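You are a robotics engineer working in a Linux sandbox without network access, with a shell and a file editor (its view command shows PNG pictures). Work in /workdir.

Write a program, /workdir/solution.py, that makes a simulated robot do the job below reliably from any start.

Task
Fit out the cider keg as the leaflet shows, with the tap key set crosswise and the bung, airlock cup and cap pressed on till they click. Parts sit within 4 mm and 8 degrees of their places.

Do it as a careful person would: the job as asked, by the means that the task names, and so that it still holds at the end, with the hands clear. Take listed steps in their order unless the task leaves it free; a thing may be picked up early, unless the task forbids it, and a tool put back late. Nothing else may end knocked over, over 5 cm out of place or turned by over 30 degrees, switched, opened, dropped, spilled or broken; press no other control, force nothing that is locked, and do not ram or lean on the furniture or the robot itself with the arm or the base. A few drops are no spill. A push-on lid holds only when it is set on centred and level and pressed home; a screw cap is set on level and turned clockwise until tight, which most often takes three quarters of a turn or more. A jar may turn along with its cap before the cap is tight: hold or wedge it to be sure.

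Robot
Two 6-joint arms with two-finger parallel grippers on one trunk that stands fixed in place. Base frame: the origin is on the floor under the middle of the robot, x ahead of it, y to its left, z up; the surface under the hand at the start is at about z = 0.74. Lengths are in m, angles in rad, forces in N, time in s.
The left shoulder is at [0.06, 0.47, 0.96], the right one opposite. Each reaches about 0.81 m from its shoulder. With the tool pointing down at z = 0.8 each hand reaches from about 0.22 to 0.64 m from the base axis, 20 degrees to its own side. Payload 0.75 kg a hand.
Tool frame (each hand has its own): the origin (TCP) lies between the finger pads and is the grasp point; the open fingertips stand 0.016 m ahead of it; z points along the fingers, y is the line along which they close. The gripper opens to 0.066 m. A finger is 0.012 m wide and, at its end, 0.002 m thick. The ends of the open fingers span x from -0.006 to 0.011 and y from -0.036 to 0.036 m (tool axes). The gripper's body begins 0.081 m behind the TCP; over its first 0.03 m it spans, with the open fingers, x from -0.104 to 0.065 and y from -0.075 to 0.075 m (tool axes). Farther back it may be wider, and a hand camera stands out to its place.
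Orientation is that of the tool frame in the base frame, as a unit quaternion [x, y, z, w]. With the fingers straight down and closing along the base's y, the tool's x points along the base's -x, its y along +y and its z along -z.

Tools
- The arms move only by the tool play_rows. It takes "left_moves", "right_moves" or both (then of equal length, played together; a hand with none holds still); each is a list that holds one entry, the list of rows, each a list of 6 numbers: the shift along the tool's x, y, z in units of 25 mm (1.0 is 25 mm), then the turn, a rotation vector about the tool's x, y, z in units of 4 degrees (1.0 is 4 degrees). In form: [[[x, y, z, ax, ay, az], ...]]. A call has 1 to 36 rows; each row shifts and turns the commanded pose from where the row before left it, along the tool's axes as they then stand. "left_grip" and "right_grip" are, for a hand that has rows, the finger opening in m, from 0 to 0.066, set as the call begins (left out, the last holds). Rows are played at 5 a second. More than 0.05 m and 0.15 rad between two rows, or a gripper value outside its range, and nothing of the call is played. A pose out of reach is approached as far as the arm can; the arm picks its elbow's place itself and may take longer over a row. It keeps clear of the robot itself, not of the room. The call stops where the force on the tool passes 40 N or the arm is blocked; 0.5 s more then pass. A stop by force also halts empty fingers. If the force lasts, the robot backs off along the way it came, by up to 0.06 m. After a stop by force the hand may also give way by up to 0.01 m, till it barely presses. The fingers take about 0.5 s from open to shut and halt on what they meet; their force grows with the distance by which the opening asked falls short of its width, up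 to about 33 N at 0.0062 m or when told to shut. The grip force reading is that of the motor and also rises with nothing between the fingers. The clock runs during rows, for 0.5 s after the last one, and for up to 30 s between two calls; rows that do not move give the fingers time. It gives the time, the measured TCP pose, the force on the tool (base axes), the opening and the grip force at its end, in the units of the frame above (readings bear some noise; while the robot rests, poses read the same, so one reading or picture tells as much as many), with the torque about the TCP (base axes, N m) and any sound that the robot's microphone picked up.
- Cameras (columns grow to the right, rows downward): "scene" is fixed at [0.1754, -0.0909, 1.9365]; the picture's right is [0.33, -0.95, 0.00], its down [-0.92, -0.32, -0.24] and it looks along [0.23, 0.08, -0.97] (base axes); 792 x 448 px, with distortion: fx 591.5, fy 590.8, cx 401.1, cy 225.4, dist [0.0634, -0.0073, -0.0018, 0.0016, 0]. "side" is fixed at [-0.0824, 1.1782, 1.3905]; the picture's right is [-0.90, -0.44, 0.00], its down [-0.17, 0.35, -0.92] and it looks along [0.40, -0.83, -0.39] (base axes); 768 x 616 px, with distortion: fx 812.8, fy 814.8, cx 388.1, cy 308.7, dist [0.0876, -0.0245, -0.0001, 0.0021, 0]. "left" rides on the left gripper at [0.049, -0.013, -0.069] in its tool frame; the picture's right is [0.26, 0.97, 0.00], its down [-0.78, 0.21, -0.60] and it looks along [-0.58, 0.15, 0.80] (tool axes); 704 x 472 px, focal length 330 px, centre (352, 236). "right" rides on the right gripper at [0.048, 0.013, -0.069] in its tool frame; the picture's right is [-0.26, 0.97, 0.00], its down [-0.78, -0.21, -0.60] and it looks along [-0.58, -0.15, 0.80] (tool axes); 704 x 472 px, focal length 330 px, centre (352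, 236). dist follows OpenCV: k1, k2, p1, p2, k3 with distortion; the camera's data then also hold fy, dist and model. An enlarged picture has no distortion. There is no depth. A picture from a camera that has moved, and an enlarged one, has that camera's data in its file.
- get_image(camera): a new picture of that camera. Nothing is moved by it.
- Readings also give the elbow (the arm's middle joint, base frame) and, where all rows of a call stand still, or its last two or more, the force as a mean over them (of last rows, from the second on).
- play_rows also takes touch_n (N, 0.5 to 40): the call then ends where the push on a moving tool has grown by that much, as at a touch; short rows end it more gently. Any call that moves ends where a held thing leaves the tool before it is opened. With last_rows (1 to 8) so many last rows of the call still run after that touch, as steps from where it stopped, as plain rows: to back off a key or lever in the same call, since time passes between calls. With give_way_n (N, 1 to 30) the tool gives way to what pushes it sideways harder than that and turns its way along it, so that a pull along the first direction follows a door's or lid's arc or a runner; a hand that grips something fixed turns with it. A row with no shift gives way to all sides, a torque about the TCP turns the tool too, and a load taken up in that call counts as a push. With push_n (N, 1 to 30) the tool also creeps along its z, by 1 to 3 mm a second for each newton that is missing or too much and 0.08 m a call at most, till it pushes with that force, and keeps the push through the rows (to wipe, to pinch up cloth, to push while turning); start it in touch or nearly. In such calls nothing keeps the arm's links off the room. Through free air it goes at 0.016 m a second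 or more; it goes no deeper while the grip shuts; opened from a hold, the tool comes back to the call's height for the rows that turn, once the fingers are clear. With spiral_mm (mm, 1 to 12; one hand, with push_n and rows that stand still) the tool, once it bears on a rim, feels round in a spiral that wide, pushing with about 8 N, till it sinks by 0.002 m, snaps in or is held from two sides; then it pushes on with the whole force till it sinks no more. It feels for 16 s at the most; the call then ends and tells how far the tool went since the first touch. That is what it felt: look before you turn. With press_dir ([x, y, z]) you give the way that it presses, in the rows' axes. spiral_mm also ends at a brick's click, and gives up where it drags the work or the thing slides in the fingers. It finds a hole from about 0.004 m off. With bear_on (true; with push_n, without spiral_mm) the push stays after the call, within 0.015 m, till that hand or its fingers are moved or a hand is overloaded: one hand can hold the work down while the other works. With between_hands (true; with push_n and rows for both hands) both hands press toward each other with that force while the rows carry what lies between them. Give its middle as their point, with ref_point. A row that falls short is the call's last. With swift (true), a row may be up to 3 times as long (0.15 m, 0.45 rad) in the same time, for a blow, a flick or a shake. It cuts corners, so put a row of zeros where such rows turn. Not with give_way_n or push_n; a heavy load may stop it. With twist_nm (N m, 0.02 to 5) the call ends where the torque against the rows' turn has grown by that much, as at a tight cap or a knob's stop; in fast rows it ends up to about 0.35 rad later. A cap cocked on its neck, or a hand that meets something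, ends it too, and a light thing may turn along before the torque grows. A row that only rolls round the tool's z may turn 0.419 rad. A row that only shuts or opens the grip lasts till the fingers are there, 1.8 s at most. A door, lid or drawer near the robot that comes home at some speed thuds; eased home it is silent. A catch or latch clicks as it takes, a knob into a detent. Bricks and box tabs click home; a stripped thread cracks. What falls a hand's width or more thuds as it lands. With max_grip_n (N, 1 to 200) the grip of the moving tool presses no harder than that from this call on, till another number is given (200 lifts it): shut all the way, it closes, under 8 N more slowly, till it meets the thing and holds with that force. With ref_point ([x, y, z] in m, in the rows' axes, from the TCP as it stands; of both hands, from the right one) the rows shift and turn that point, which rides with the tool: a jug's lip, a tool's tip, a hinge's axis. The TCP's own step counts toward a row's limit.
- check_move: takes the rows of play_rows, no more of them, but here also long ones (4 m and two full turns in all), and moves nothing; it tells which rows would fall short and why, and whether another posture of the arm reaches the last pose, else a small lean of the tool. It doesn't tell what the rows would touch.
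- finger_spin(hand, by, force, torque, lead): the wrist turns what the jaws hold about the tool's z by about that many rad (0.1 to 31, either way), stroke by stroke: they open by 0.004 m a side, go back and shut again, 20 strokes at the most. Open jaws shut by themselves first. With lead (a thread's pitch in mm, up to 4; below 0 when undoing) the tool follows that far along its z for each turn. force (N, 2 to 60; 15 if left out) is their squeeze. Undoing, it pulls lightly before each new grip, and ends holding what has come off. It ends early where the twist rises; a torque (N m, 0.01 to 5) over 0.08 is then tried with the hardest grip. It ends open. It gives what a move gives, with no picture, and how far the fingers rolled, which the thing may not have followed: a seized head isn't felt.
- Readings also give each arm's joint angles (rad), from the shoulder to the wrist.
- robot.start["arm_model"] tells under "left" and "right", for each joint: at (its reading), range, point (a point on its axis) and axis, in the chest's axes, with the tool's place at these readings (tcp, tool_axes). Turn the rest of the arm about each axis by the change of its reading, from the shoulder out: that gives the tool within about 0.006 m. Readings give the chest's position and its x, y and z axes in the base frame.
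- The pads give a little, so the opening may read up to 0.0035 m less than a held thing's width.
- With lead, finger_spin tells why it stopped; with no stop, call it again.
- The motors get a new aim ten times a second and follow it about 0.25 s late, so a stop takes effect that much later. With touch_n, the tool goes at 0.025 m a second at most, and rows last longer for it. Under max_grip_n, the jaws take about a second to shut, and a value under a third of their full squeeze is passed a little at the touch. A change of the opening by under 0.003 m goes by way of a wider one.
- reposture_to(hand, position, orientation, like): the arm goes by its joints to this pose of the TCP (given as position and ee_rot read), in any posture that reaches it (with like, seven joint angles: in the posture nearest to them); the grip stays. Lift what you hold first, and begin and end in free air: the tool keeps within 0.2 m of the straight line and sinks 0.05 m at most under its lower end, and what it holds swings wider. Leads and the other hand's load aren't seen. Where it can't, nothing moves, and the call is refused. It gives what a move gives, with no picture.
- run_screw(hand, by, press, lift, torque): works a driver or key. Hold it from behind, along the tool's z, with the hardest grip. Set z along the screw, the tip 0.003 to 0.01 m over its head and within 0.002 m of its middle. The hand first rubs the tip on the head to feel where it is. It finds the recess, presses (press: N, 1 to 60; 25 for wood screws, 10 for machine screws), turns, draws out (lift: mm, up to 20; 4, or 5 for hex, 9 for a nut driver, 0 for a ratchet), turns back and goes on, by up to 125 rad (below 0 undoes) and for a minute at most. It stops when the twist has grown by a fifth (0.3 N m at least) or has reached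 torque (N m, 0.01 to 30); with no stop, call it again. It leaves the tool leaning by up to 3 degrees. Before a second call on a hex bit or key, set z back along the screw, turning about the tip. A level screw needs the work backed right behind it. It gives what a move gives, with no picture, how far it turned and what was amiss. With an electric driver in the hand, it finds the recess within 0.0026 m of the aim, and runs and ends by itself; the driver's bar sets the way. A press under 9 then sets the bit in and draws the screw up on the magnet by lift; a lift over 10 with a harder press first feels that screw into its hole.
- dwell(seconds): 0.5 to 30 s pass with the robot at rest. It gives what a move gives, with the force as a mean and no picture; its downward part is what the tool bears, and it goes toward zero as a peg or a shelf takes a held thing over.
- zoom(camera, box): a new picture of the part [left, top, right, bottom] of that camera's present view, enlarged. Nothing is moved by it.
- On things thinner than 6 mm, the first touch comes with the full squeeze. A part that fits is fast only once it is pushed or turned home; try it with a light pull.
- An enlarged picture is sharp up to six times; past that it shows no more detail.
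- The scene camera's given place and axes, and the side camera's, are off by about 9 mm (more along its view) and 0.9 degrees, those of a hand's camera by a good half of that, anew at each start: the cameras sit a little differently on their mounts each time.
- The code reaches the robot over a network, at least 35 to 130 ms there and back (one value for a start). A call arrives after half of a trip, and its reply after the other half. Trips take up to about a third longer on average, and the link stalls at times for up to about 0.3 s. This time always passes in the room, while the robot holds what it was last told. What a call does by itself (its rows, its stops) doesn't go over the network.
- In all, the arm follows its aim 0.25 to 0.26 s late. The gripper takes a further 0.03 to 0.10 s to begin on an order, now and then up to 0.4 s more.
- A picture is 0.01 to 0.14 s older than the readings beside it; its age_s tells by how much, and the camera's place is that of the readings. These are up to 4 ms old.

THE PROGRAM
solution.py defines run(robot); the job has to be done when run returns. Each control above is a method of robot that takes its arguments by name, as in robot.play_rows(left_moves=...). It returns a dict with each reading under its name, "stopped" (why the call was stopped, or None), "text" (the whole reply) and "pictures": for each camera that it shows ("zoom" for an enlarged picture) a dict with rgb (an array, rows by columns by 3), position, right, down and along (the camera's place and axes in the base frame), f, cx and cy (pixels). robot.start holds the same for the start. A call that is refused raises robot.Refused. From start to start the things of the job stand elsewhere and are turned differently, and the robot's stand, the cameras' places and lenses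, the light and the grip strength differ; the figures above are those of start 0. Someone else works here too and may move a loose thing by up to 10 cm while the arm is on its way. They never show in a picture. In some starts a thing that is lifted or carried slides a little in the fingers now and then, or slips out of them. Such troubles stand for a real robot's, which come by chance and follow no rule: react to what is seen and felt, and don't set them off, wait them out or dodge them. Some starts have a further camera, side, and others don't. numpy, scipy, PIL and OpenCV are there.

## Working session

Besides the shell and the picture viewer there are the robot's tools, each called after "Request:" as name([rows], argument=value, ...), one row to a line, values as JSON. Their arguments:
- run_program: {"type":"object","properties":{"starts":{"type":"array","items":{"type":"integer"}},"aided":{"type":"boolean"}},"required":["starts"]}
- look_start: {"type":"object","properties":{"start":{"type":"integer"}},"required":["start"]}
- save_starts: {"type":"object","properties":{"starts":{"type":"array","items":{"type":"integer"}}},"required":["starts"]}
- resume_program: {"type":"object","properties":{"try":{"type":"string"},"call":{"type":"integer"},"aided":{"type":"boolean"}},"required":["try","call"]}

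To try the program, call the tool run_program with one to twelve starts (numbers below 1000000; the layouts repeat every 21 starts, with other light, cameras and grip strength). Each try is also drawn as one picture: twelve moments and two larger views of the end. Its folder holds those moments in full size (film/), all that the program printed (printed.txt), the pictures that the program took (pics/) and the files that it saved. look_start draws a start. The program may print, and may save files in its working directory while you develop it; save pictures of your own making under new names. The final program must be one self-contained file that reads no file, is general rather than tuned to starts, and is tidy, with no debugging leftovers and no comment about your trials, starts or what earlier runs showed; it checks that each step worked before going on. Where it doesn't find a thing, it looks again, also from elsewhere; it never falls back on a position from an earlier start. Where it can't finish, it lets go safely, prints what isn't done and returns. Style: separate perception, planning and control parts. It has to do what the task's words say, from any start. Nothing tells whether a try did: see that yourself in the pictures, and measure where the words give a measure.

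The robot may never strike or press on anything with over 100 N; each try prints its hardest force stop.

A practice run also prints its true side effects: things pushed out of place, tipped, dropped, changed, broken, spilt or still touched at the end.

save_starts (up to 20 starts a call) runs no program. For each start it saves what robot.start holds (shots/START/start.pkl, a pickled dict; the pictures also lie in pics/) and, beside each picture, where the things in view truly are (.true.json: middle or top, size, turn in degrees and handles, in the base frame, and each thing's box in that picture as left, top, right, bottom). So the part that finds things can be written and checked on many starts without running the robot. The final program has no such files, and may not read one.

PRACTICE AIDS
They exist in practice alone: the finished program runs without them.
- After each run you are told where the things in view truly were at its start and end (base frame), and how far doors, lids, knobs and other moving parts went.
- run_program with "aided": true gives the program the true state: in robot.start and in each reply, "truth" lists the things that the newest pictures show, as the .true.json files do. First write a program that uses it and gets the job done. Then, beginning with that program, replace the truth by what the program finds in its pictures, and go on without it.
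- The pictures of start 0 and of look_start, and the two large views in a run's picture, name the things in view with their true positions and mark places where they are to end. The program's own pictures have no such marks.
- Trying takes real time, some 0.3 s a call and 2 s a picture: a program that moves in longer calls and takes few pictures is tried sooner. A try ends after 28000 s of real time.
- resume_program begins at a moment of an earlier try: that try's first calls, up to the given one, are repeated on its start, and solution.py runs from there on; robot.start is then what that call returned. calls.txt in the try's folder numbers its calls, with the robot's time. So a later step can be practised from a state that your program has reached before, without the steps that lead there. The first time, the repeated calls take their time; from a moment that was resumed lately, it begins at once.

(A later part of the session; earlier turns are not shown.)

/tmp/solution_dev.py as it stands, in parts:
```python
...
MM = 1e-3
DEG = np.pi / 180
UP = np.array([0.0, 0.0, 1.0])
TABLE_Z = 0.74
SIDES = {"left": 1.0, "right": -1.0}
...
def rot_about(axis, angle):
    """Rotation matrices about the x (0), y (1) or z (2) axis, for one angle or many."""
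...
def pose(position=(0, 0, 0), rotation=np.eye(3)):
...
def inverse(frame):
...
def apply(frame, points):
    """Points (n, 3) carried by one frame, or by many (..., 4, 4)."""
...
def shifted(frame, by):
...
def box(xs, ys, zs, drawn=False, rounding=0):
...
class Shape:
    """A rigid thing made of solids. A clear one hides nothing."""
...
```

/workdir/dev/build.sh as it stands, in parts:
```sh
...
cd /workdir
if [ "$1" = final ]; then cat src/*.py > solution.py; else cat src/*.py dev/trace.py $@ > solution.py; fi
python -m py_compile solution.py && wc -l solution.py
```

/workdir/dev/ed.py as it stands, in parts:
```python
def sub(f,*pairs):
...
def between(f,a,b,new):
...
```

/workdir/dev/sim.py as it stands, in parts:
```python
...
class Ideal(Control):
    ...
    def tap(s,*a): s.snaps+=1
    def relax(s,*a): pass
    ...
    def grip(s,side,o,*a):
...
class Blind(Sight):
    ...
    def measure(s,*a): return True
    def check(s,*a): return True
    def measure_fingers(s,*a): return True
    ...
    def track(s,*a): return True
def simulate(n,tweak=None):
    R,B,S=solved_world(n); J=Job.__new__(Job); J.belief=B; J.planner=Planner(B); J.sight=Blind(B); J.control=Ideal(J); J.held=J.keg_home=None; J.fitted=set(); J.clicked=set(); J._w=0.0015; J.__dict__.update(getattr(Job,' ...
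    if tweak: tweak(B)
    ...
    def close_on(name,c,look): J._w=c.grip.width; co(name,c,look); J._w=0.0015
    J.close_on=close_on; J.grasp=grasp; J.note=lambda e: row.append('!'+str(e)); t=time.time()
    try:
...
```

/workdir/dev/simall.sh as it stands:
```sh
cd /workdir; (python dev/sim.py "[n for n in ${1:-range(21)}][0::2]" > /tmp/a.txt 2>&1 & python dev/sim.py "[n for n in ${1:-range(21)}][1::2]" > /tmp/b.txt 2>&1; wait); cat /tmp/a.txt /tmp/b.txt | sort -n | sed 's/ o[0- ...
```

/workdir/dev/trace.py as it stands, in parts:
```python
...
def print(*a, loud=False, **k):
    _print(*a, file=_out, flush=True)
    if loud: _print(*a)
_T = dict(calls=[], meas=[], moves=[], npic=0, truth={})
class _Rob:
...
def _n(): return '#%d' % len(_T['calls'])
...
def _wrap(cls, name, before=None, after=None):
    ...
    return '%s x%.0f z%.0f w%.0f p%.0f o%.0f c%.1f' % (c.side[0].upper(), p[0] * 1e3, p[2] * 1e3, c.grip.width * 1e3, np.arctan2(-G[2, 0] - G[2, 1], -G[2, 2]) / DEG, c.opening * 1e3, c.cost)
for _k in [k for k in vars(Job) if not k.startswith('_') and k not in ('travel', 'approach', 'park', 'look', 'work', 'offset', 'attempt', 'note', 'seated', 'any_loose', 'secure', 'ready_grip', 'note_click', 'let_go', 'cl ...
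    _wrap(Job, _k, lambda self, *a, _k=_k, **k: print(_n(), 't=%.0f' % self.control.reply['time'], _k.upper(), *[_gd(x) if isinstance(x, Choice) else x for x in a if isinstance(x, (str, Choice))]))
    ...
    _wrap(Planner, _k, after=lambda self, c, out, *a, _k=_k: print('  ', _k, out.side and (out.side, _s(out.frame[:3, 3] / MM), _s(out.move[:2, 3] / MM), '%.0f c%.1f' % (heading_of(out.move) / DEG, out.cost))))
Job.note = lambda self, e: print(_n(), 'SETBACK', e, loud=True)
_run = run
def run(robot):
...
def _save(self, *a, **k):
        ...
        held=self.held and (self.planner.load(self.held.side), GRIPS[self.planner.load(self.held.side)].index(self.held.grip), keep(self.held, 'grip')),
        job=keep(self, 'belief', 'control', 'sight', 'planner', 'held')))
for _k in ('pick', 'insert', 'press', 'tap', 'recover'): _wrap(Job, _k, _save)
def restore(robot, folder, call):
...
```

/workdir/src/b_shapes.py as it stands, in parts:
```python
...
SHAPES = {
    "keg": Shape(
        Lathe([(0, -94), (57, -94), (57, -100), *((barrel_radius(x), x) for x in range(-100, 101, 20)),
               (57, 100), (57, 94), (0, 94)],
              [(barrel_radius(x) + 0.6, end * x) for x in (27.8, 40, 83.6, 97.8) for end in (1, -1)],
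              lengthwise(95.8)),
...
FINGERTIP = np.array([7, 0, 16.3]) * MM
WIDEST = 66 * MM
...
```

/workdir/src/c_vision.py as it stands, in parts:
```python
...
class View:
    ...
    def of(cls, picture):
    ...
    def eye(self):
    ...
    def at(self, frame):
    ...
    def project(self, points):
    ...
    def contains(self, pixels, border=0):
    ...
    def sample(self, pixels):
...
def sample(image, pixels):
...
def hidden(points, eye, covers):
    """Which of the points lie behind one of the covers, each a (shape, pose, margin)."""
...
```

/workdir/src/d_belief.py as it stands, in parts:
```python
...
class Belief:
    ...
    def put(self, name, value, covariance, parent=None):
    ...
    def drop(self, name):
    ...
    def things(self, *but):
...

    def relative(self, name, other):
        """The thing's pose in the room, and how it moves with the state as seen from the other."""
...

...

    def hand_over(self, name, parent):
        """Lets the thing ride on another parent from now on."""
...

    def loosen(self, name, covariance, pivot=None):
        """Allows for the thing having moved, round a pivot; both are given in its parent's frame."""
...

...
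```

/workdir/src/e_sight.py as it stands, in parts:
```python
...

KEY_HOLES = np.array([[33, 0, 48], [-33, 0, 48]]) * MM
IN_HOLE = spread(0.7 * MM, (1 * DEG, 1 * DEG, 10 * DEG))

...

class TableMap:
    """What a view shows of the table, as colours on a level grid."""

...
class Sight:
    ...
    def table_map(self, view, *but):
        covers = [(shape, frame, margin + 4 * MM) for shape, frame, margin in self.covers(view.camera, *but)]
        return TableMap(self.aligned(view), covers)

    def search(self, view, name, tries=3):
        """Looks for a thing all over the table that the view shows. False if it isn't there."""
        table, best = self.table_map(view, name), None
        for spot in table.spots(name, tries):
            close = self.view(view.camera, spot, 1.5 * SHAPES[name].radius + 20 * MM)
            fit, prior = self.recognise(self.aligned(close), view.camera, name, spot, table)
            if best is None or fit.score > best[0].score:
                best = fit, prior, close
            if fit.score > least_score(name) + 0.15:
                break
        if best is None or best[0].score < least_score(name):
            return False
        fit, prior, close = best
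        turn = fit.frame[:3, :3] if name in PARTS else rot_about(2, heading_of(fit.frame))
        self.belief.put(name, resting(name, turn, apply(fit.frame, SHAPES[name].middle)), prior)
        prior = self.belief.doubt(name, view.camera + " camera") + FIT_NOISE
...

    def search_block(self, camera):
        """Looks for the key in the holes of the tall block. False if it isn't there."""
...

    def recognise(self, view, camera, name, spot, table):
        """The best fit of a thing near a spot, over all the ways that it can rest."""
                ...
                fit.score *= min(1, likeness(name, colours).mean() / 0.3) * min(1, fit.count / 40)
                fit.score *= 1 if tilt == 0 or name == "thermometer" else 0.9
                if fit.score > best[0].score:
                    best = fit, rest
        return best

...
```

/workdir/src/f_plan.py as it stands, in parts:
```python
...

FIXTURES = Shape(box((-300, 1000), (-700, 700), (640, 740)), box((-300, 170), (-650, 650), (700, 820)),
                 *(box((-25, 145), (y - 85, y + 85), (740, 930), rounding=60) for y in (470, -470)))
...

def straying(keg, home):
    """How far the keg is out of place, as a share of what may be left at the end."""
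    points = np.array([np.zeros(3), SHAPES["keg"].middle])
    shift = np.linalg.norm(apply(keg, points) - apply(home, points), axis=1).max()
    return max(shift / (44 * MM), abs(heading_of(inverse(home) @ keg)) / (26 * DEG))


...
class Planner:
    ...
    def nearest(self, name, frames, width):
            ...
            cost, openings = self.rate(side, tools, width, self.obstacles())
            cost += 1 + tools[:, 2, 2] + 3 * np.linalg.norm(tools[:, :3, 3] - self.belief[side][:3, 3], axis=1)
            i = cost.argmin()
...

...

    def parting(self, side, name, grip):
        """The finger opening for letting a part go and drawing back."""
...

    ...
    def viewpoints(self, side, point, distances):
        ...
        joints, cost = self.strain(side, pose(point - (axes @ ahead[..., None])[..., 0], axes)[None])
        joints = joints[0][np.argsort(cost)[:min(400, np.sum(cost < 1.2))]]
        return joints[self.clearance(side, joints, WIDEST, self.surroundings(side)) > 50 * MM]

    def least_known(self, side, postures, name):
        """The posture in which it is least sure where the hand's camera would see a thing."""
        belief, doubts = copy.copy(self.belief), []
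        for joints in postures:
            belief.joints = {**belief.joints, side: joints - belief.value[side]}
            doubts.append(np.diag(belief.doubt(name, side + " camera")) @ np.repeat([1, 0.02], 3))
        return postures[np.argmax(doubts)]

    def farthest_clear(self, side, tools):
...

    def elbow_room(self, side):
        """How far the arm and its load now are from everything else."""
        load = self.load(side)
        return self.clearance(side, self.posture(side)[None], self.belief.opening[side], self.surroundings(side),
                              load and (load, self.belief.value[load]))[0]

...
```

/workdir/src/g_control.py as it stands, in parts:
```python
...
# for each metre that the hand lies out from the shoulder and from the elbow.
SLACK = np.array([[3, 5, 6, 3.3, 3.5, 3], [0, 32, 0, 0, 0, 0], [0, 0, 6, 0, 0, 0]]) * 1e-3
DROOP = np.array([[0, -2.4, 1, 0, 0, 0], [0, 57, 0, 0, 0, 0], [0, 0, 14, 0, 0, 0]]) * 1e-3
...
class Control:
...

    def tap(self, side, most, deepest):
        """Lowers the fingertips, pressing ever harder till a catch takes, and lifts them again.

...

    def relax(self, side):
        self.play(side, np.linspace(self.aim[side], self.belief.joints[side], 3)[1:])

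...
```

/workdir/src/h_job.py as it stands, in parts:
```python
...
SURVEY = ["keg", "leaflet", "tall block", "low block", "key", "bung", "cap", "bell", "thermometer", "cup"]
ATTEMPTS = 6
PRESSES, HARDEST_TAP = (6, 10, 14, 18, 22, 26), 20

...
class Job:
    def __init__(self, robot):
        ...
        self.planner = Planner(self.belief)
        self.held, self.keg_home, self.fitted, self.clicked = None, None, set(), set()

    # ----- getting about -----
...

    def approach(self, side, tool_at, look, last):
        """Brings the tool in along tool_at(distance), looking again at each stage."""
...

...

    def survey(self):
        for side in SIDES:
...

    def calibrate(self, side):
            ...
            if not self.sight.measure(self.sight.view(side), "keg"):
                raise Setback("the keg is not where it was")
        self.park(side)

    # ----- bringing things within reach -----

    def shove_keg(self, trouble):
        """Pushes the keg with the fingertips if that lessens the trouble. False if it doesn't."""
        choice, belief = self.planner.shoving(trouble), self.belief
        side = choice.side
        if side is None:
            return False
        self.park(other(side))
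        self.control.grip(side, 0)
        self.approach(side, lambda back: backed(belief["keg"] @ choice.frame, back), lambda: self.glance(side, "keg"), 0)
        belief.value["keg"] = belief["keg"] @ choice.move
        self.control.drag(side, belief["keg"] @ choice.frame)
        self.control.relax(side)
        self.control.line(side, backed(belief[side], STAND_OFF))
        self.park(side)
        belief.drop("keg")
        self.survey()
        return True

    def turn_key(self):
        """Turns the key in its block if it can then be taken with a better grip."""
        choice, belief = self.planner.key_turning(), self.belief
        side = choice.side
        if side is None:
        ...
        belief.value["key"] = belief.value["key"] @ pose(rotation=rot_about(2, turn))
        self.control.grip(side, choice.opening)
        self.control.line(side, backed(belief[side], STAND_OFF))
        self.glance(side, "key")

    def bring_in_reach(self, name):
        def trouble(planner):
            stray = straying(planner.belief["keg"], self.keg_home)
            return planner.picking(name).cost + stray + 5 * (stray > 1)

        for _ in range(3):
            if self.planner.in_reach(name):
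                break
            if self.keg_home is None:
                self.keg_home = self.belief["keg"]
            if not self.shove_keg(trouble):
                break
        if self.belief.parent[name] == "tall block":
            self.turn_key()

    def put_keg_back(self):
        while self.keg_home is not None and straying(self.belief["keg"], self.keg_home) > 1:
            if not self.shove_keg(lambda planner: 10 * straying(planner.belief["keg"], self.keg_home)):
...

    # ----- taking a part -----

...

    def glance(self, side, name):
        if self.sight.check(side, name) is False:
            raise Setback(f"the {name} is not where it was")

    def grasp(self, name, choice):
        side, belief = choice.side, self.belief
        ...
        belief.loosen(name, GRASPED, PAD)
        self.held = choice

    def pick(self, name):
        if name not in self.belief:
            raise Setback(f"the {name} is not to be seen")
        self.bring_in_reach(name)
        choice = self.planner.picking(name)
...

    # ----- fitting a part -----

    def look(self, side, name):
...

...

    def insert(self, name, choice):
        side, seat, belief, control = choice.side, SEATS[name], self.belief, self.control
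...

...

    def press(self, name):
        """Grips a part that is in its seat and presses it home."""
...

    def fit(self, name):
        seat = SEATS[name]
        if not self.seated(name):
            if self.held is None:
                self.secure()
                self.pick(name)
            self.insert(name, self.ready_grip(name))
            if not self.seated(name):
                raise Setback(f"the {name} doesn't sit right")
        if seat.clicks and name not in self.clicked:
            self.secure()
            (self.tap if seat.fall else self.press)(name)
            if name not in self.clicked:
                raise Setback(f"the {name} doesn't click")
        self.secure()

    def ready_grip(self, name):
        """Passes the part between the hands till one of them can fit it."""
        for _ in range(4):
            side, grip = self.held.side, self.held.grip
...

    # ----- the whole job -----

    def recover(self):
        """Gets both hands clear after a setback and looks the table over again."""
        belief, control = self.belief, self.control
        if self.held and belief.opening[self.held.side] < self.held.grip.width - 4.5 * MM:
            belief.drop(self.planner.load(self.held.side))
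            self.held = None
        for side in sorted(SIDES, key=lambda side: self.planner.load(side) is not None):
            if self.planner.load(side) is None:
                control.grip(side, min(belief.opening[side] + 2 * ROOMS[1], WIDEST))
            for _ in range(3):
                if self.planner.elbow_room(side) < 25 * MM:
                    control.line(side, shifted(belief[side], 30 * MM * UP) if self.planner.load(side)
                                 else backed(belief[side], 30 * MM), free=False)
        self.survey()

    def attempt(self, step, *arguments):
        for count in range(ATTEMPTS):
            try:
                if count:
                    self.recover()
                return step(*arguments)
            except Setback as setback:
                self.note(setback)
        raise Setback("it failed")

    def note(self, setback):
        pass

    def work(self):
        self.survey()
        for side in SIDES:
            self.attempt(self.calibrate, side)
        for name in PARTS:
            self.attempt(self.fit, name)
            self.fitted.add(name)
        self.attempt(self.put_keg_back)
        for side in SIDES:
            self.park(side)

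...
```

View /tmp/o.png

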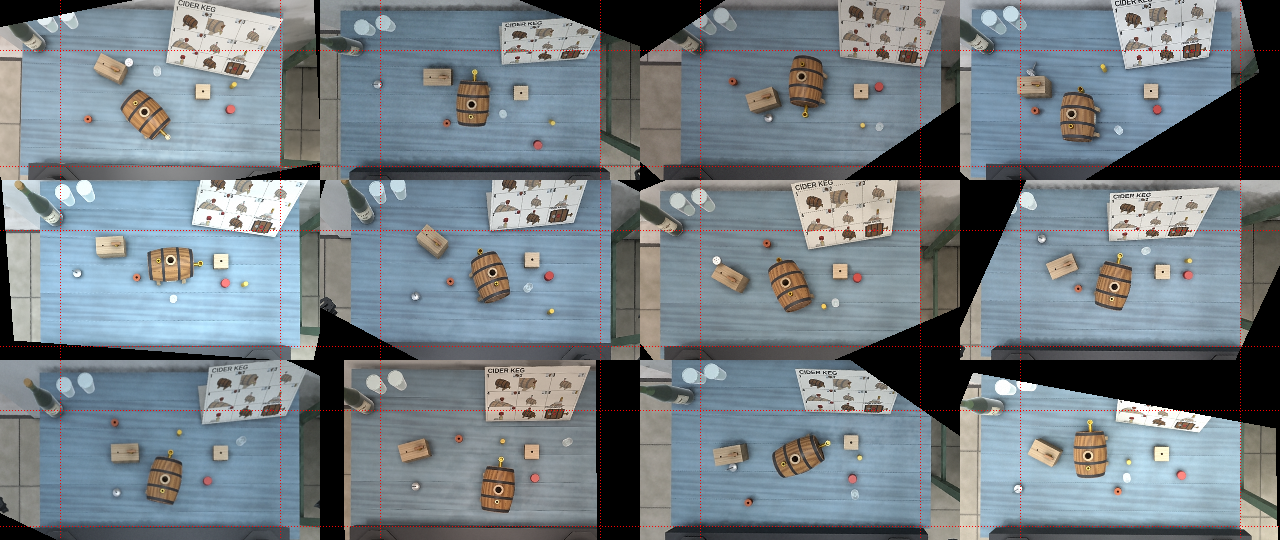

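```bash
cd /workdir; cp -r src /tmp/src_031; grep -n "hand_over(" src/*.py; python - <<'E'
exec(open('/workdir/dev/ed.py').read())
# ---- belief
between('src/d_belief.py','    def hand_over(self','    def loosen(self','')
# ---- shapes / fixtures
s=open('src/f_plan.py').read()
a=s.index('FIXTURES = '); b=s.index('ROOMS = ')
s=s[:a]+'''# The table, its far corner with the bottle and the glasses, and the robot's own stand.
FIXTURES = Shape(box((-300, 1000), (-700, 700), (640, 740)), box((735, 1000), (465, 750), (740, 1060)), *STAND.solids)
STEADY_TILTS = {"key": [80], "thermometer": [180, 74], "bung": [0, 180], "cup": [180, 90], "bell": [0, 180], "cap": [0, 180]}
'''+s[b:]
open('src/f_plan.py','w').write(s)
sub('src/b_shapes.py',('''}


PAD = ''','''}
STAND = Shape(box((-300, 170), (-650, 650), (700, 820)),
              *(box((-25, 145), (y - 85, y + 85), (740, 930), rounding=60) for y in (470, -470)))

PAD = '''))
sub('src/f_plan.py',
('''def straying(keg, home):
    """How far the keg is out of place, as a share of what may be left at the end."""
    points = np.array([np.zeros(3), SHAPES["keg"].middle])
    shift = np.linalg.norm(apply(keg, points) - apply(home, points), axis=1).max()
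    return max(shift / (44 * MM), abs(heading_of(inverse(home) @ keg)) / (26 * DEG))
''','''def straying(move):
    """How far a move takes the keg out of place, as a share of what may be left at the end."""
    points = np.array([np.zeros(3), SHAPES["keg"].middle])
    shift = np.linalg.norm(apply(move, points) - points, axis=1).max()
    return max(shift / (45 * MM), abs(heading_of(move)) / (27 * DEG))
'''),
('''            cost += 1 + tools[:, 2, 2] + 3 *''','''            cost += 4 * (1 + tools[:, 2, 2]) + 3 *'''),
('''    def parting(self''','''    def setting_down(self, side, name, width):
        """A free spot on the table for the part in a hand. The choice's frame is the tool's pose in the room."""
        held, obstacles, best = inverse(self.belief.value[name]), self.obstacles(name), Choice(np.inf)
        for _ in range(80):
            turn = rot_about(2, self.random.uniform(0, 2 * np.pi)) @ rot_about(0, self.random.choice(STEADY_TILTS[name]) * DEG)
            part = shifted(resting(name, turn, self.random.uniform((0.28, -0.42), (0.55, 0.42))), HOVER * UP)
            if gap(apply(part, outline(name)[:, :3])[None], 0, self.belief.things(name))[0] > 50 * MM:
                choice = self.best_spin(side, name, part, shifted(part, LIFT * UP), held, width, obstacles)
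                choice.frame = part @ choice.frame
                best = min(best, choice, key=lambda option: option.cost)
        return best

    def parting(self'''),
('''    def least_known(self, side, postures, name):
        """The posture in which it is least sure where the hand's camera would see a thing."""
        belief, doubts = copy.copy(self.belief), []
        for joints in postures:
            belief.joints = {**belief.joints, side: joints - belief.value[side]}
            doubts.append(np.diag(belief.doubt(name, side + " camera")) @ np.repeat([1, 0.02], 3))
        return postures[np.argmax(doubts)]
''','''    def least_known(self, side, postures, name):
        """The posture in which it is least sure where the hand's camera would see a thing."""
        doubts = [np.diag(self.belief.posed(side, joints).doubt(name, side + " camera")) for joints in postures]
        return postures[np.argmax(doubts @ np.repeat([1, 0.02], 3))]
'''),
('''    def elbow_room(self, side):
        """How far the arm and its load now are from everything else."""
        load = self.load(side)
        return self.clearance(side, self.posture(side)[None], self.belief.opening[side], self.surroundings(side),
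''','''    def elbow_room(self, side, opening):
        """How far the arm and its load now are from everything else, with the fingers so far open."""
        load = self.load(side)
        return self.clearance(side, self.posture(side)[None], opening, self.surroundings(side),
'''),
('''        joints = joints[0][np.argsort(cost)[:min(400, np.sum(cost < 1.2))]]
        return joints[self.clearance(side, joints, WIDEST, self.surroundings(side)) > 50 * MM]
''','''        joints = joints[0][np.argsort(cost)[:min(400, np.sum(cost < 1.2))]]
        return joints[self.clearance(side, joints, WIDEST, self.surroundings(side)) > 50 * MM] if len(joints) else joints
'''))
sub('src/d_belief.py',('''    def relative(self''','''    def posed(self, side, joints):
        """The belief as it would be with an arm at other true joint angles."""
        belief = copy.copy(self)
        belief.joints = {**self.joints, side: joints - self.value[side]}
        return belief

    def relative(self'''))
# ---- sight
sub('src/e_sight.py',
('''KEY_HOLES = np.array([[33, 0, 48], [-33, 0, 48]]) * MM
''','''# The radii of the mouths of the parts that look much the same either way up.
MOUTHS = {"bell": 9 * MM, "cap": 18.3 * MM}

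KEY_TURNS = pose(rotation=rot_about(2, np.arange(0, 180, 30) * DEG))
KEY_HOLES = (pose(np.array([[33, 0, 48], [-33, 0, 48]]) * MM)[:, None] @ KEY_TURNS).reshape(-1, 4, 4)
'''),
('''class TableMap:''','''def gapes(view, name, frame):
    """Whether the upper end of a standing part is darker than its rim, as its mouth is."""
    shape, angles = SHAPES[name], np.arange(0, 360, 10) * DEG
    centre = apply(frame, shape.middle) + shape.middle[2] * UP
    radii = np.array([0.3 * MOUTHS[name], 0.7 * MOUTHS[name], (MOUTHS[name] + shape.high[0]) / 2])
    shades = view.sample(view.project(centre + radii[:, None, None] * rot_about(2, angles)[:, :, 0])).mean(-1)
    return np.median(shades[:2]) < 0.9 * np.median(shades[2])


class TableMap:'''),
('''        covers = [(shape, frame, margin + 4 * MM) for shape, frame, margin in self.covers(view.camera, *but)]
        return TableMap(self.aligned(view), covers)

    def search(self, view, name, tries=3):
        """Looks for a thing all over the table that the view shows. False if it isn't there."""
        table, best = self.table_map(view, name), None
        for spot in table.spots(name, tries):
''','''        covers = [(shape, frame, margin + 4 * MM) for shape, frame, margin in self.covers(view.camera, *but)]
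        return TableMap(self.aligned(view), [*covers, (STAND, np.eye(4), 15 * MM)])

    def in_view(self, camera, points, belief):
        """Which of the points a camera has a clear view of."""
        lens = self.lenses[camera].at(belief[camera + " camera"])
        covers = [(*thing, 15 * MM) for thing in belief.things("cup") + belief.body("left") + belief.body("right")]
        seen = lens.contains(lens.project(points), 25) & (np.linalg.norm(points - lens.eye, axis=1) < 0.0025 * lens.focal)
        seen[seen] = ~hidden(points[seen], lens.eye, covers)
        return seen

    def search(self, view, name):
        """Looks for a thing all over the table that the view shows. False if it isn't there."""
        table, best = self.table_map(view, name), None
        for spot in table.spots(name, 6):
            if any(np.linalg.norm(apply(frame, shape.middle) - spot) < 25 * MM for shape, frame in self.belief.things()):
                continue
'''),
('''                fit.score *= 1 if tilt == 0 or name == "thermometer" else 0.9
''','''                fit.score *= 1 if tilt == 0 or name == "thermometer" else 0.9
                if name in MOUTHS and tilt % 180 == 0 and gapes(view, name, fit.frame) != (tilt == 180):
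                    fit.score *= 0.7
'''))
between('src/e_sight.py','    def search_block(self','    def recognise(self','''    def search_on(self, camera, name, base, frames, doubt):
        """Looks for a part near some poses on another thing. False if it isn't there."""
        if base not in self.belief:
            return False
        view, scores = self.view(camera, apply(self.belief[base] @ frames, SHAPES[name].middle).mean(0), 70 * MM), []
        for frame in frames:
            self.belief.put(name, frame, doubt, base)
            scores.append(self.match(view, name, SHAPES[name], self.covers(camera, name), FIT_NOISE)[0].score)
        self.belief.put(name, frames[np.argmax(scores)], doubt, base)
        if not self.measure(view, name):
            self.belief.drop(name)
        return name in self.belief

''')
# ---- control
sub('src/g_control.py',('[[3, 5, 6, 3.3, 3.5, 3]','[[2.7, 5, 5.2, 2.6, 3, 2.5]'))
between('src/g_control.py','    def tap(self','    def relax(self','''    def tap(self, side, level, force):
        """Lowers the fingertips on to a level face, presses with one short stroke and lifts them.

        Only the shoulder moves, so that they push straight down; the other joints are braced.
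        The way down shows by how much its aim has to lead it.
        """
        arm, start = self.belief.arms[side], self.belief.joints[side]
        slack, tip = SHOULDER * (levers(arm, start) @ SLACK), apply(self.belief[side], FINGERTIP)
        sink = SHOULDER / np.linalg.norm((tip - arm.shoulder)[:2])
        self.play(side, start + slack + np.outer([0, 0.5, 1], sink * max(tip[2] - level - 2.5 * MM, 1 * MM)))
        tip = apply(self.belief[side], FINGERTIP)
        touch = np.where(SHOULDER, self.aim[side] + sink * (tip[2] - level), self.belief.joints[side])
        stroke = touch + np.outer([0, 0.5, 1, 1], force * self.yield_per_newton(side, tip))
        self.play(side, [*stroke, start - slack - sink * 10 * MM])

''')
# ---- job
f='src/h_job.py'
sub(f,('PRESSES, HARDEST_TAP = (6, 10, 14, 18, 22, 26), 20','PRESSES, TAPS = (6, 10, 14, 18, 22, 26), (4, 8, 12, 16, 20)'),
('ATTEMPTS = 6','ATTEMPTS = 8'),
('''        self.held, self.keg_home, self.fitted, self.clicked = None, None, set(), set()
''','''        self.refusal = robot.Refused
        self.held, self.shoved, self.taken, self.clicked = None, np.eye(4), set(), set()
'''),
('''    def approach(self''','''    def set_fingers(self, side, opening):
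        """Opens or shuts an empty hand, elsewhere if there is no room for that here."""
        if self.planner.elbow_room(side, opening) < 8 * MM:
            self.park(side)
        self.control.grip(side, opening)

    def approach(self'''))
between(f,'    def survey(self','    # ----- bringing things','''    def search(self, view, name):
        """Looks for a thing in the block, on the table and, if it has been handled, in its seat."""
        self.belief.drop(name)
        if name == "key" and self.sight.search_on(view.camera, name, "tall block", KEY_HOLES, IN_HOLE):
            return
        if not self.sight.search(view, name) and name in self.taken:
            frames = SEATS[name].frame @ KEY_TURNS[:None if name == "key" else 1]
            self.sight.search_on(view.camera, name, SEATS[name].base, frames, ASKEW + TURNED)

    def accounted_for(self, name):
        """Whether a thing is known to be in a hand, latched, or shut in under the cap."""
        return (name in self.clicked or name == "bell" and "cap" in self.clicked
                or name in self.belief and self.belief.parent[name] in SIDES)

    def survey(self):
        """Parks the arms and makes sure of everything with the scene camera."""
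        for side in SIDES:
            self.park(side)
        view = self.sight.view("scene")
        for name in SURVEY:
            if not self.accounted_for(name) and (name not in self.belief or self.sight.check("scene", name) is False):
                self.search(view, name)

    def search_by_hand(self):
        """Looks for what is missing with the hands' cameras, first where the scene camera can't see."""
        points = np.mgrid[0.22:0.84:0.03, -0.6:0.61:0.03, 0:1].reshape(3, -1).T + (TABLE_Z + 20 * MM) * UP
        doubts = np.where(self.sight.in_view("scene", points, self.belief), 1.0, 10.0)
        for side in 3 * [side for side in SIDES if self.planner.load(side) is None]:
            missing = [name for name in SURVEY if name not in self.belief]
            if not missing:
                return
            odds = doubts * (points[:, 1] * SIDES[side] > -0.15)
            targets = self.planner.random.choice(points, 8, p=odds / odds.sum())
            postures = np.vstack([self.planner.viewpoints(side, point, (0.25, 0.4))[:60:10] for point in targets])
            if len(postures):
                seen = np.array([self.sight.in_view(side, points, self.belief.posed(side, joints)) for joints in postures])
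                best = np.argmax(seen @ doubts)
                doubts[seen[best]] *= 0.1
                self.travel(side, postures[best], 50 * MM)
                view = self.sight.view(side)
                for name in missing:
                    self.search(view, name)
                self.park(side)

    def need(self, *names):
        for name in names:
            if name not in self.belief:
                raise Setback(f"the {name} is not to be seen")

    def glance(self, side, name):
        if self.sight.check(side, name) is False:
            self.belief.loosen(name, UNWATCHED)
            raise Setback(f"the {name} is not where it was")

    def calibrate(self, side):
        """Learns the arm's errors from views of its own fingers and of the keg."""
        self.need("keg")
        self.sight.measure_fingers(self.sight.view(side))
        postures = self.planner.viewpoints(side, apply(self.belief["keg"], (0, 0, 0.12)), (0.24, 0.4))
        if not len(postures):
            raise Setback(f"the {side} hand can't look at the keg")
        for count in range(5):
            self.travel(side, self.planner.least_known(side, postures, "keg") if count else postures[0], 50 * MM)
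            if not self.sight.measure(self.sight.view(side), "keg"):
                raise Setback("the keg is not where it was")
        self.park(side)

''')
sub(f,('''        if self.sight.check(side, name) is False:
            self.belief.loosen(name, UNWATCHED)
            raise Setback(f"the {name} is not where it was")
''','''        if self.sight.check(side, name) is False:
            self.lose(name)
'''),
('''    def glance(self, side, name):
        if self.sight.check(side, name) is False:
            raise Setback(f"the {name} is not where it was")

''',''),
('''    def glance(self''','''    def lose(self, name):
        if not self.accounted_for(name):
            self.doubted.add(name)
        raise Setback(f"the {name} is not where it was")

    def glance(self'''),
('''self.taken, self.clicked = None, np.eye(4), set(), set()''','''self.taken, self.clicked, self.doubted = None, np.eye(4), set(), set(), set()'''),
('''            if not self.accounted_for(name) and (name not in self.belief or self.sight.check("scene", name) is False):
                self.search(view, name)
''','''            if name in self.doubted or name not in self.belief:
                self.search(view, name)
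            elif not self.accounted_for(name) and self.sight.check("scene", name) is False:
                self.search(view, name)
        self.doubted.clear()
'''))
between(f,'    def shove_keg(self','    def turn_key(self','''    def shove_keg(self, trouble):
        """Pushes the keg with the fingertips if that lessens trouble(planner, straying). False if it doesn't."""
        belief, home = self.belief, self.belief["keg"] @ inverse(self.shoved)
        choice = self.planner.shoving(lambda planner: trouble(planner, straying(inverse(home) @ planner.belief["keg"])))
        side = choice.side
        if side is None:
            return False
        self.park(other(side))
        self.set_fingers(side, 0)
        self.approach(side, lambda back: backed(belief["keg"] @ choice.frame, back), lambda: self.glance(side, "keg"), 0)
        belief.value["keg"] = belief["keg"] @ choice.move
        self.shoved = self.shoved @ choice.move
        self.doubted.add("keg")
        self.control.drag(side, belief["keg"] @ choice.frame)
        self.control.relax(side)
        self.control.line(side, backed(belief[side], STAND_OFF))
        self.survey()
        self.need("keg")
        self.shoved = inverse(home) @ belief["keg"]
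        return True

''')
between(f,'    def bring_in_reach(self','    # ----- taking a part','''    def bring_in_reach(self, name):
        for _ in range(3):
            self.need(name)
            if self.planner.in_reach(name):
                break
            if not self.shove_keg(lambda planner, stray: planner.picking(name).cost + stray + 5 * (stray > 1)):
                break
        self.need(name)
        if self.belief.parent[name] == "tall block":
            self.turn_key()

    def put_keg_back(self):
        for _ in range(3):
            if straying(self.shoved) <= 1 or not self.shove_keg(lambda planner, stray: 10 * stray):
                break

''')
sub(f,('''        self.control.grip(side, choice.opening)
        self.approach(side, lambda back: backed(self.belief[name] @''','''        self.set_fingers(side, choice.opening)
        self.approach(side, lambda back: backed(self.belief[name] @'''),
('''        self.held = choice

    def pick(self, name):
        if name not in self.belief:
            raise Setback(f"the {name} is not to be seen")
''','''        self.held = choice
        self.taken.add(name)

    def pick(self, name):
'''),
('''    # ----- fitting a part -----
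''','''    def set_down(self):
        """Puts the part in the hand on a free spot of the table."""
        side, name = self.held.side, self.planner.load(self.held.side)
        choice = self.planner.setting_down(side, name, self.held.grip.width)
        if choice.side is None:
            raise Setback(f"there is no room to put the {name} down")
        self.park(other(side))
        self.approach(side, lambda above: shifted(choice.frame, above * UP), lambda: self.sight.track(side, name), 0)
        self.held = None
        self.belief.put(name, self.belief[name], ASKEW)
        self.doubted.add(name)
        self.control.grip(side, choice.opening)
        self.control.line(side, backed(self.belief[side], STAND_OFF))
        self.survey()

    # ----- fitting a part -----
'''),
('''            raise Setback("the keg is not where it was")
        if name in unseen and name not in self.clicked and not self.sight.track(side, name):
            raise Setback(f"the {name} is not where it was")
''','''            self.lose("keg")
        if name in unseen and name not in self.clicked and not self.sight.track(side, name):
            self.lose(name)
'''),
('''    def insert(self''','''    def done(self, name):
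        return name in self.clicked if SEATS[name].clicks else self.seated(name)

    def insert(self'''))
between(f,'        self.control.grip(side, 0)\n        self.approach(side, lambda above: shifted(belief[name] @ choice.frame','    def press(self','''        self.set_fingers(side, 0)
        self.approach(side, lambda above: shifted(belief[name] @ choice.frame, above * UP),
                      lambda: self.look(side, name), 0)
        for force in TAPS:
            if self.control.snaps == snaps:
                self.control.settle(side, belief[name] @ choice.frame, 2 * MM)
                self.control.tap(side, belief[name][2, 3] + SHAPES[name].high[2] + 0.8 * MM, force)
        self.note_click(name, snaps)
        self.control.line(side, shifted(belief[side], 25 * MM * UP))

''')
between(f,'    def fit(self','    def ready_grip(self','''    def fit(self, name):
        seat = SEATS[name]
        if self.held and self.planner.load(self.held.side) != name:
            self.set_down()
        self.need("keg", seat.base)
        if not self.seated(name):
            if self.held is None:
                self.secure()
                self.pick(name)
            self.insert(name, self.ready_grip(name))
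            if not self.seated(name):
                raise Setback(f"the {name} doesn't sit right")
        if not self.done(name):
            self.secure()
            (self.tap if seat.fall else self.press)(name)
            if not self.done(name):
                raise Setback(f"the {name} doesn't click")

''')
s=open(f).read()
s=s[:s.index('    # ----- the whole job')]+'''    # ----- the whole job -----

    def fit_all(self, names):
        """Fits those of the parts that aren't in place, and makes sure that all of them then are."""
        for name in names:
            if not self.done(name):
                self.fit(name)
        self.need("keg")
        self.put_keg_back()
        self.secure()
        self.survey()
        if self.any_loose() or not all(map(self.done, names)):
            raise Setback("a part is no longer in its place")

    def get_clear(self):
        """Draws both hands back from whatever they touch."""
        belief, control = self.belief, self.control
        if self.held and belief.opening[self.held.side] < self.held.grip.width - 4.5 * MM:
            belief.drop(self.planner.load(self.held.side))
            self.held = None
        for side in sorted(SIDES, key=lambda side: self.planner.load(side) is not None):
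            if self.planner.load(side) is None:
                control.grip(side, min(belief.opening[side] + 2 * ROOMS[1], WIDEST))
            for _ in range(3):
                if self.planner.elbow_room(side, belief.opening[side]) < 25 * MM:
                    with contextlib.suppress(Setback):
                        control.line(side, shifted(belief[side], 30 * MM * UP) if self.planner.load(side)
                                     else backed(belief[side], 30 * MM), free=False)

    def attempt(self, step, *arguments):
        """Does a step. After a setback it looks afresh; after every third, it also takes the part anew."""
        for setbacks in range(ATTEMPTS):
            try:
                if setbacks:
                    self.get_clear()
                    self.survey()
                    if self.held and setbacks % 3 == 0:
                        self.set_down()
                    self.search_by_hand()
                return step(*arguments)
            except (Setback, self.refusal) as setback:
                print("Setback:", setback)
        raise Setback("too many setbacks")

    def work(self):
        self.attempt(self.survey)
        for side in SIDES:
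            self.attempt(self.calibrate, side)
        self.attempt(self.search_by_hand)
        for count in range(1, len(PARTS) + 1):
            self.attempt(self.fit_all, PARTS[:count])

    def give_up(self, reason):
        """Sets down what is held, gets the hands clear and tells what isn't done."""
        for _ in range(3):
            with contextlib.suppress(Setback, self.refusal):
                self.get_clear()
                if self.held:
                    self.set_down()
                for side in SIDES:
                    self.park(side)
                break
        undone = [f"the {name} is not fitted" for name in PARTS if not self.done(name)]
        print(f"Not finished ({reason}):", "; ".join(undone + ["a catch is loose"] * self.any_loose()))


def run(robot):
    job = Job(robot)
    try:
        job.work()
    except Exception as reason:
        job.give_up(reason)
'''
open(f,'w').write(s)
sub('dev/trace.py',("    if loud: _print(*a)","    if loud: _print(*a)\n    elif a and str(a[0]).startswith(('Setback', 'Not finished')): _print(_n(), *a); _print(_n(), 'SETBACK', *a[1:], file=_out)"),
("Job.note = lambda self, e: print(_n(), 'SETBACK', e, loud=True)\n","_wrap(Job, 'give_up', lambda self, e: print(_tb.format_exc()[-200:] if not isinstance(e, Setback) else '', loud=not isinstance(e, Setback)) or print(_tb.format_exc()))\n"),
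("'let_go', 'close_on', 'glance')","'let_go', 'close_on', 'glance', 'done', 'need', 'lose', 'accounted_for', 'set_fingers', 'search', 'fit_all', 'put_keg_back', 'bring_in_reach')"),
("'tap', 'recover')","'tap', 'get_clear', 'pass_over')"),
("job=keep(self, 'belief', 'control', 'sight', 'planner', 'held')","job=keep(self, 'belief', 'control', 'sight', 'planner', 'held', 'refusal')"))
sub('dev/sim.py',("J.held=J.keg_home=None; J.fitted=set();","J.held=None; J.shoved=np.eye(4); J.taken=set(); J.doubted=set();"),("J.note=lambda e: row.append('!'+str(e)); ",""))
E
grep -n "search_block\|\.search(" dev/*.py; bash dev/build.sh; bash dev/simall.sh "range(21)" 250
```

```text
src/d_belief.py:78:    def hand_over(self, name, parent):
dev/fake.py:23:        for k in ('keg','leaflet','tall block','low block','bung','cap','bell','thermometer','cup'): S.search(v,k)
dev/x4.py:14:                m = re.search(r"row (\d+): ([^;]*)", t)
2229 solution.py
0 8s key L z40 w44 p15 c1.1 | the L z25 w6 p155 c9.0 | the R z70 w40 p60 c1.9 | bun L z30 w36 p30 c0.5 | cup R z58 w36 p50 c0.8 | bel R z41 w22 p55 c1.3 | cap R z17 w42 p50 c1.1
1 10s KEY_TURNING l [0. 0.] 45 c4.8 | key L x-15 z40 w12 p40 c4.2 | the L z70 w40 p40 c0.9 | bun L z30 w36 p30 c0.6 | cup L z58 w36 p40 c5.4 | bel R z41 w22 p40 c0.7 | cap R z17 w42 p40 c0.7
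2 5s key L x-15 z40 w12 p40 c3.8 | the L z25 w6 p180 c7.2 | the R z70 w40 p30 c0.1 | bun R z30 w36 p40 c1.1 | cup R z58 w36 p30 c0.3 | bel R z41 w22 p30 c0.6 | cap R z17 w42 p30 c0.7
3 9s key L z40 w44 p15 c1.1 | the L z25 w6 p145 c8.2 | the R z70 w40 p30 c0.1 | bun L z30 w36 p30 c0.5 | cup R z58 w36 p30 c0.6 | bel R z41 w22 p30 c0.6 | cap R z17 w42 p30 c0.6
4 12s key L x-15 z40 w12 p40 c10.9 | key R x-15 z40 w12 p60 c3.5 | the L z25 w6 p180 c7.2 | the R z70 w40 p30 c0.1 | bun L z30 w36 p30 c1.4 | cup R z58 w36 p30 c0.3 | bel R z41 w22 p40 c1.3 | cap R z17 w42 p30 c0.7
5 9s KEY_TURNING l [0. 0.] 25 c4.9 | key L x-15 z40 w12 p45 c3.8 | the L z25 w6 p180 c7.2 | the R z70 w40 p30 c0.1 | bun L z30 w36 p30 c0.5 | cup R z58 w36 p30 c0.3 | bel L z41 w22 p30 c0.7 | cap R z17 w42 p30 c0.7
6 9s KEY_TURNING l [0. 0.] -70 c9.8 | key L x-15 z40 w12 p60 c9.4 | the L z25 w6 p180 c7.2 | the R z70 w40 p30 c0.1 | bun L z30 w36 p30 c0.8 | cup R z58 w36 p30 c0.3 | bel R z41 w22 p40 c1.0 | cap R z17 w42 p30 c0.7
7 7s key L z40 w44 p15 c1.1 | the L z25 w6 p-155 c7.2 | the R z70 w40 p30 c0.1 | bun L z30 w36 p30 c0.5 | cup L z58 w36 p30 c0.2 | bel L z41 w22 p40 c0.8 | cap R z17 w42 p30 c0.7
8 7s key L x15 z40 w12 p-30 c12.3 | key R x-15 z40 w12 p40 c4.0 | the L z25 w6 p155 c7.5 | the R z70 w40 p45 c0.3 | bun L z30 w36 p40 c0.6 | cup R z58 w36 p40 c0.5 | bel R z41 w22 p45 c0.8 | cap R z17 w42 p40 c0.8
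9 11s SHOVING l [  0. -48.] 23 c6.1 | key L x-15 z40 w12 p50 c4.1 | the L z25 w6 p155 c7.6 | the R z70 w40 p50 c0.5 | bun L z30 w36 p30 c0.5 | cup L z58 w36 p30 c0.4 | bel R z41 w22 p70 c3.7 | cap R z17 w42 p15 c9.3 | cap L z17 w42 p90 c2.7
10 6s KEY_TURNING l [0. 0.] -25 c4.0 | key L z40 w44 p50 c3.1 | the L z25 w6 p180 c7.2 | the R z70 w40 p30 c0.1 | bun R z30 w36 p40 c1.3 | cup R z58 w36 p30 c0.3 | bel R z41 w22 p30 c0.7 | cap R z17 w42 p30 c0.7
11 8s SHOVING l [  0. -39.] -13 c15.2 | key L x-15 z40 w12 p40 c12.4 | key R x-15 z40 w12 p60 c4.3 | the L z25 w6 p180 c7.3 | the R z70 w40 p40 c0.2 | bun L z30 w36 p40 c0.6 | cup R z58 w36 p40 c0.4 | bel R z41 w22 p40 c0.7 | cap R z17 w42 p40 c0.9
12 5s key L z40 w44 p30 c1.4 | the L z25 w6 p180 c7.5 | the R z70 w40 p50 c0.5 | bun L z30 w36 p50 c1.2 | cup R z58 w36 p40 c0.4 | bel R z41 w22 p45 c0.8 | cap R z17 w42 p40 c0.7
13 6s key L x-15 z40 w12 p45 c12.4 | key R x-15 z40 w12 p60 c3.8 | the L z25 w6 p180 c8.2 | the R z70 w40 p60 c1.2 | bun R z30 w36 p45 c0.8 | cup R z58 w36 p50 c0.7 | bel R z41 w22 p50 c1.1 | cap R z17 w42 p50 c1.0
14 5s key L z40 w44 p-0 c1.8 | the L z70 w40 p70 c3.9 | bun L z30 w36 p30 c0.5 | cup L z58 w36 p30 c0.3 | bel L z41 w22 p45 c1.9 | cap R z17 w42 p55 c2.3
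15 7s KEY_TURNING l [0. 0.] 25 c12.4 | key L x-15 z40 w12 p40 c11.3 | key R x-15 z40 w12 p60 c3.8 | the L z25 w6 p180 c7.4 | the R z70 w40 p45 c0.3 | bun L z30 w36 p50 c2.0 | cup R z58 w36 p40 c0.4 | bel R z41 w22 p45 c0.8 | cap R z17 w42 p40 c0.7
16 6s KEY_TURNING l [0. 0.] -25 c5.4 | key L x-15 z40 w12 p50 c4.6 | the L z25 w6 p180 c7.1 | the R z70 w40 p30 c0.1 | bun L z30 w36 p40 c1.5 | cup R z58 w36 p30 c0.3 | bel R z41 w22 p30 c0.7 | cap R z17 w42 p30 c0.6
17 7s KEY_TURNING l [0. 0.] -70 c11.5 | key L x-15 z40 w12 p40 c10.8 | key R x-15 z40 w12 p60 c3.4 | the L z25 w6 p180 c7.7 | the R z70 w40 p50 c0.7 | bun R z30 w36 p40 c1.5 | cup R z58 w36 p45 c0.6 | bel R z41 w22 p45 c0.9 | cap R z17 w42 p45 c0.8
18 5s key L x-15 z40 w12 p40 c3.3 | the L z70 w40 p30 c0.4 | bun L z30 w36 p40 c1.3 | cup R z58 w36 p40 c0.4 | bel R z41 w22 p40 c0.7 | cap R z17 w42 p40 c0.7
19 11s SHOVING l [  0. -48.] 23 c7.1 | key L x-15 z40 w12 p50 c4.5 | the L z25 w6 p-145 c7.4 | the R z70 w40 p30 c0.1 | bun L z30 w36 p30 c0.5 | cup R z58 w36 p40 c0.7 | bel R z41 w22 p40 c0.7 | cap R z17 w42 p30 c0.7
20 6s key L z40 w44 p15 c1.2 | the L z25 w6 p180 c7.2 | the R z70 w40 p30 c0.1 | bun L z30 w36 p30 c0.5 | cup L z58 w36 p30 c0.3 | bel R z41 w22 p30 c0.6 | cap R z17 w42 p40 c1.4
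```

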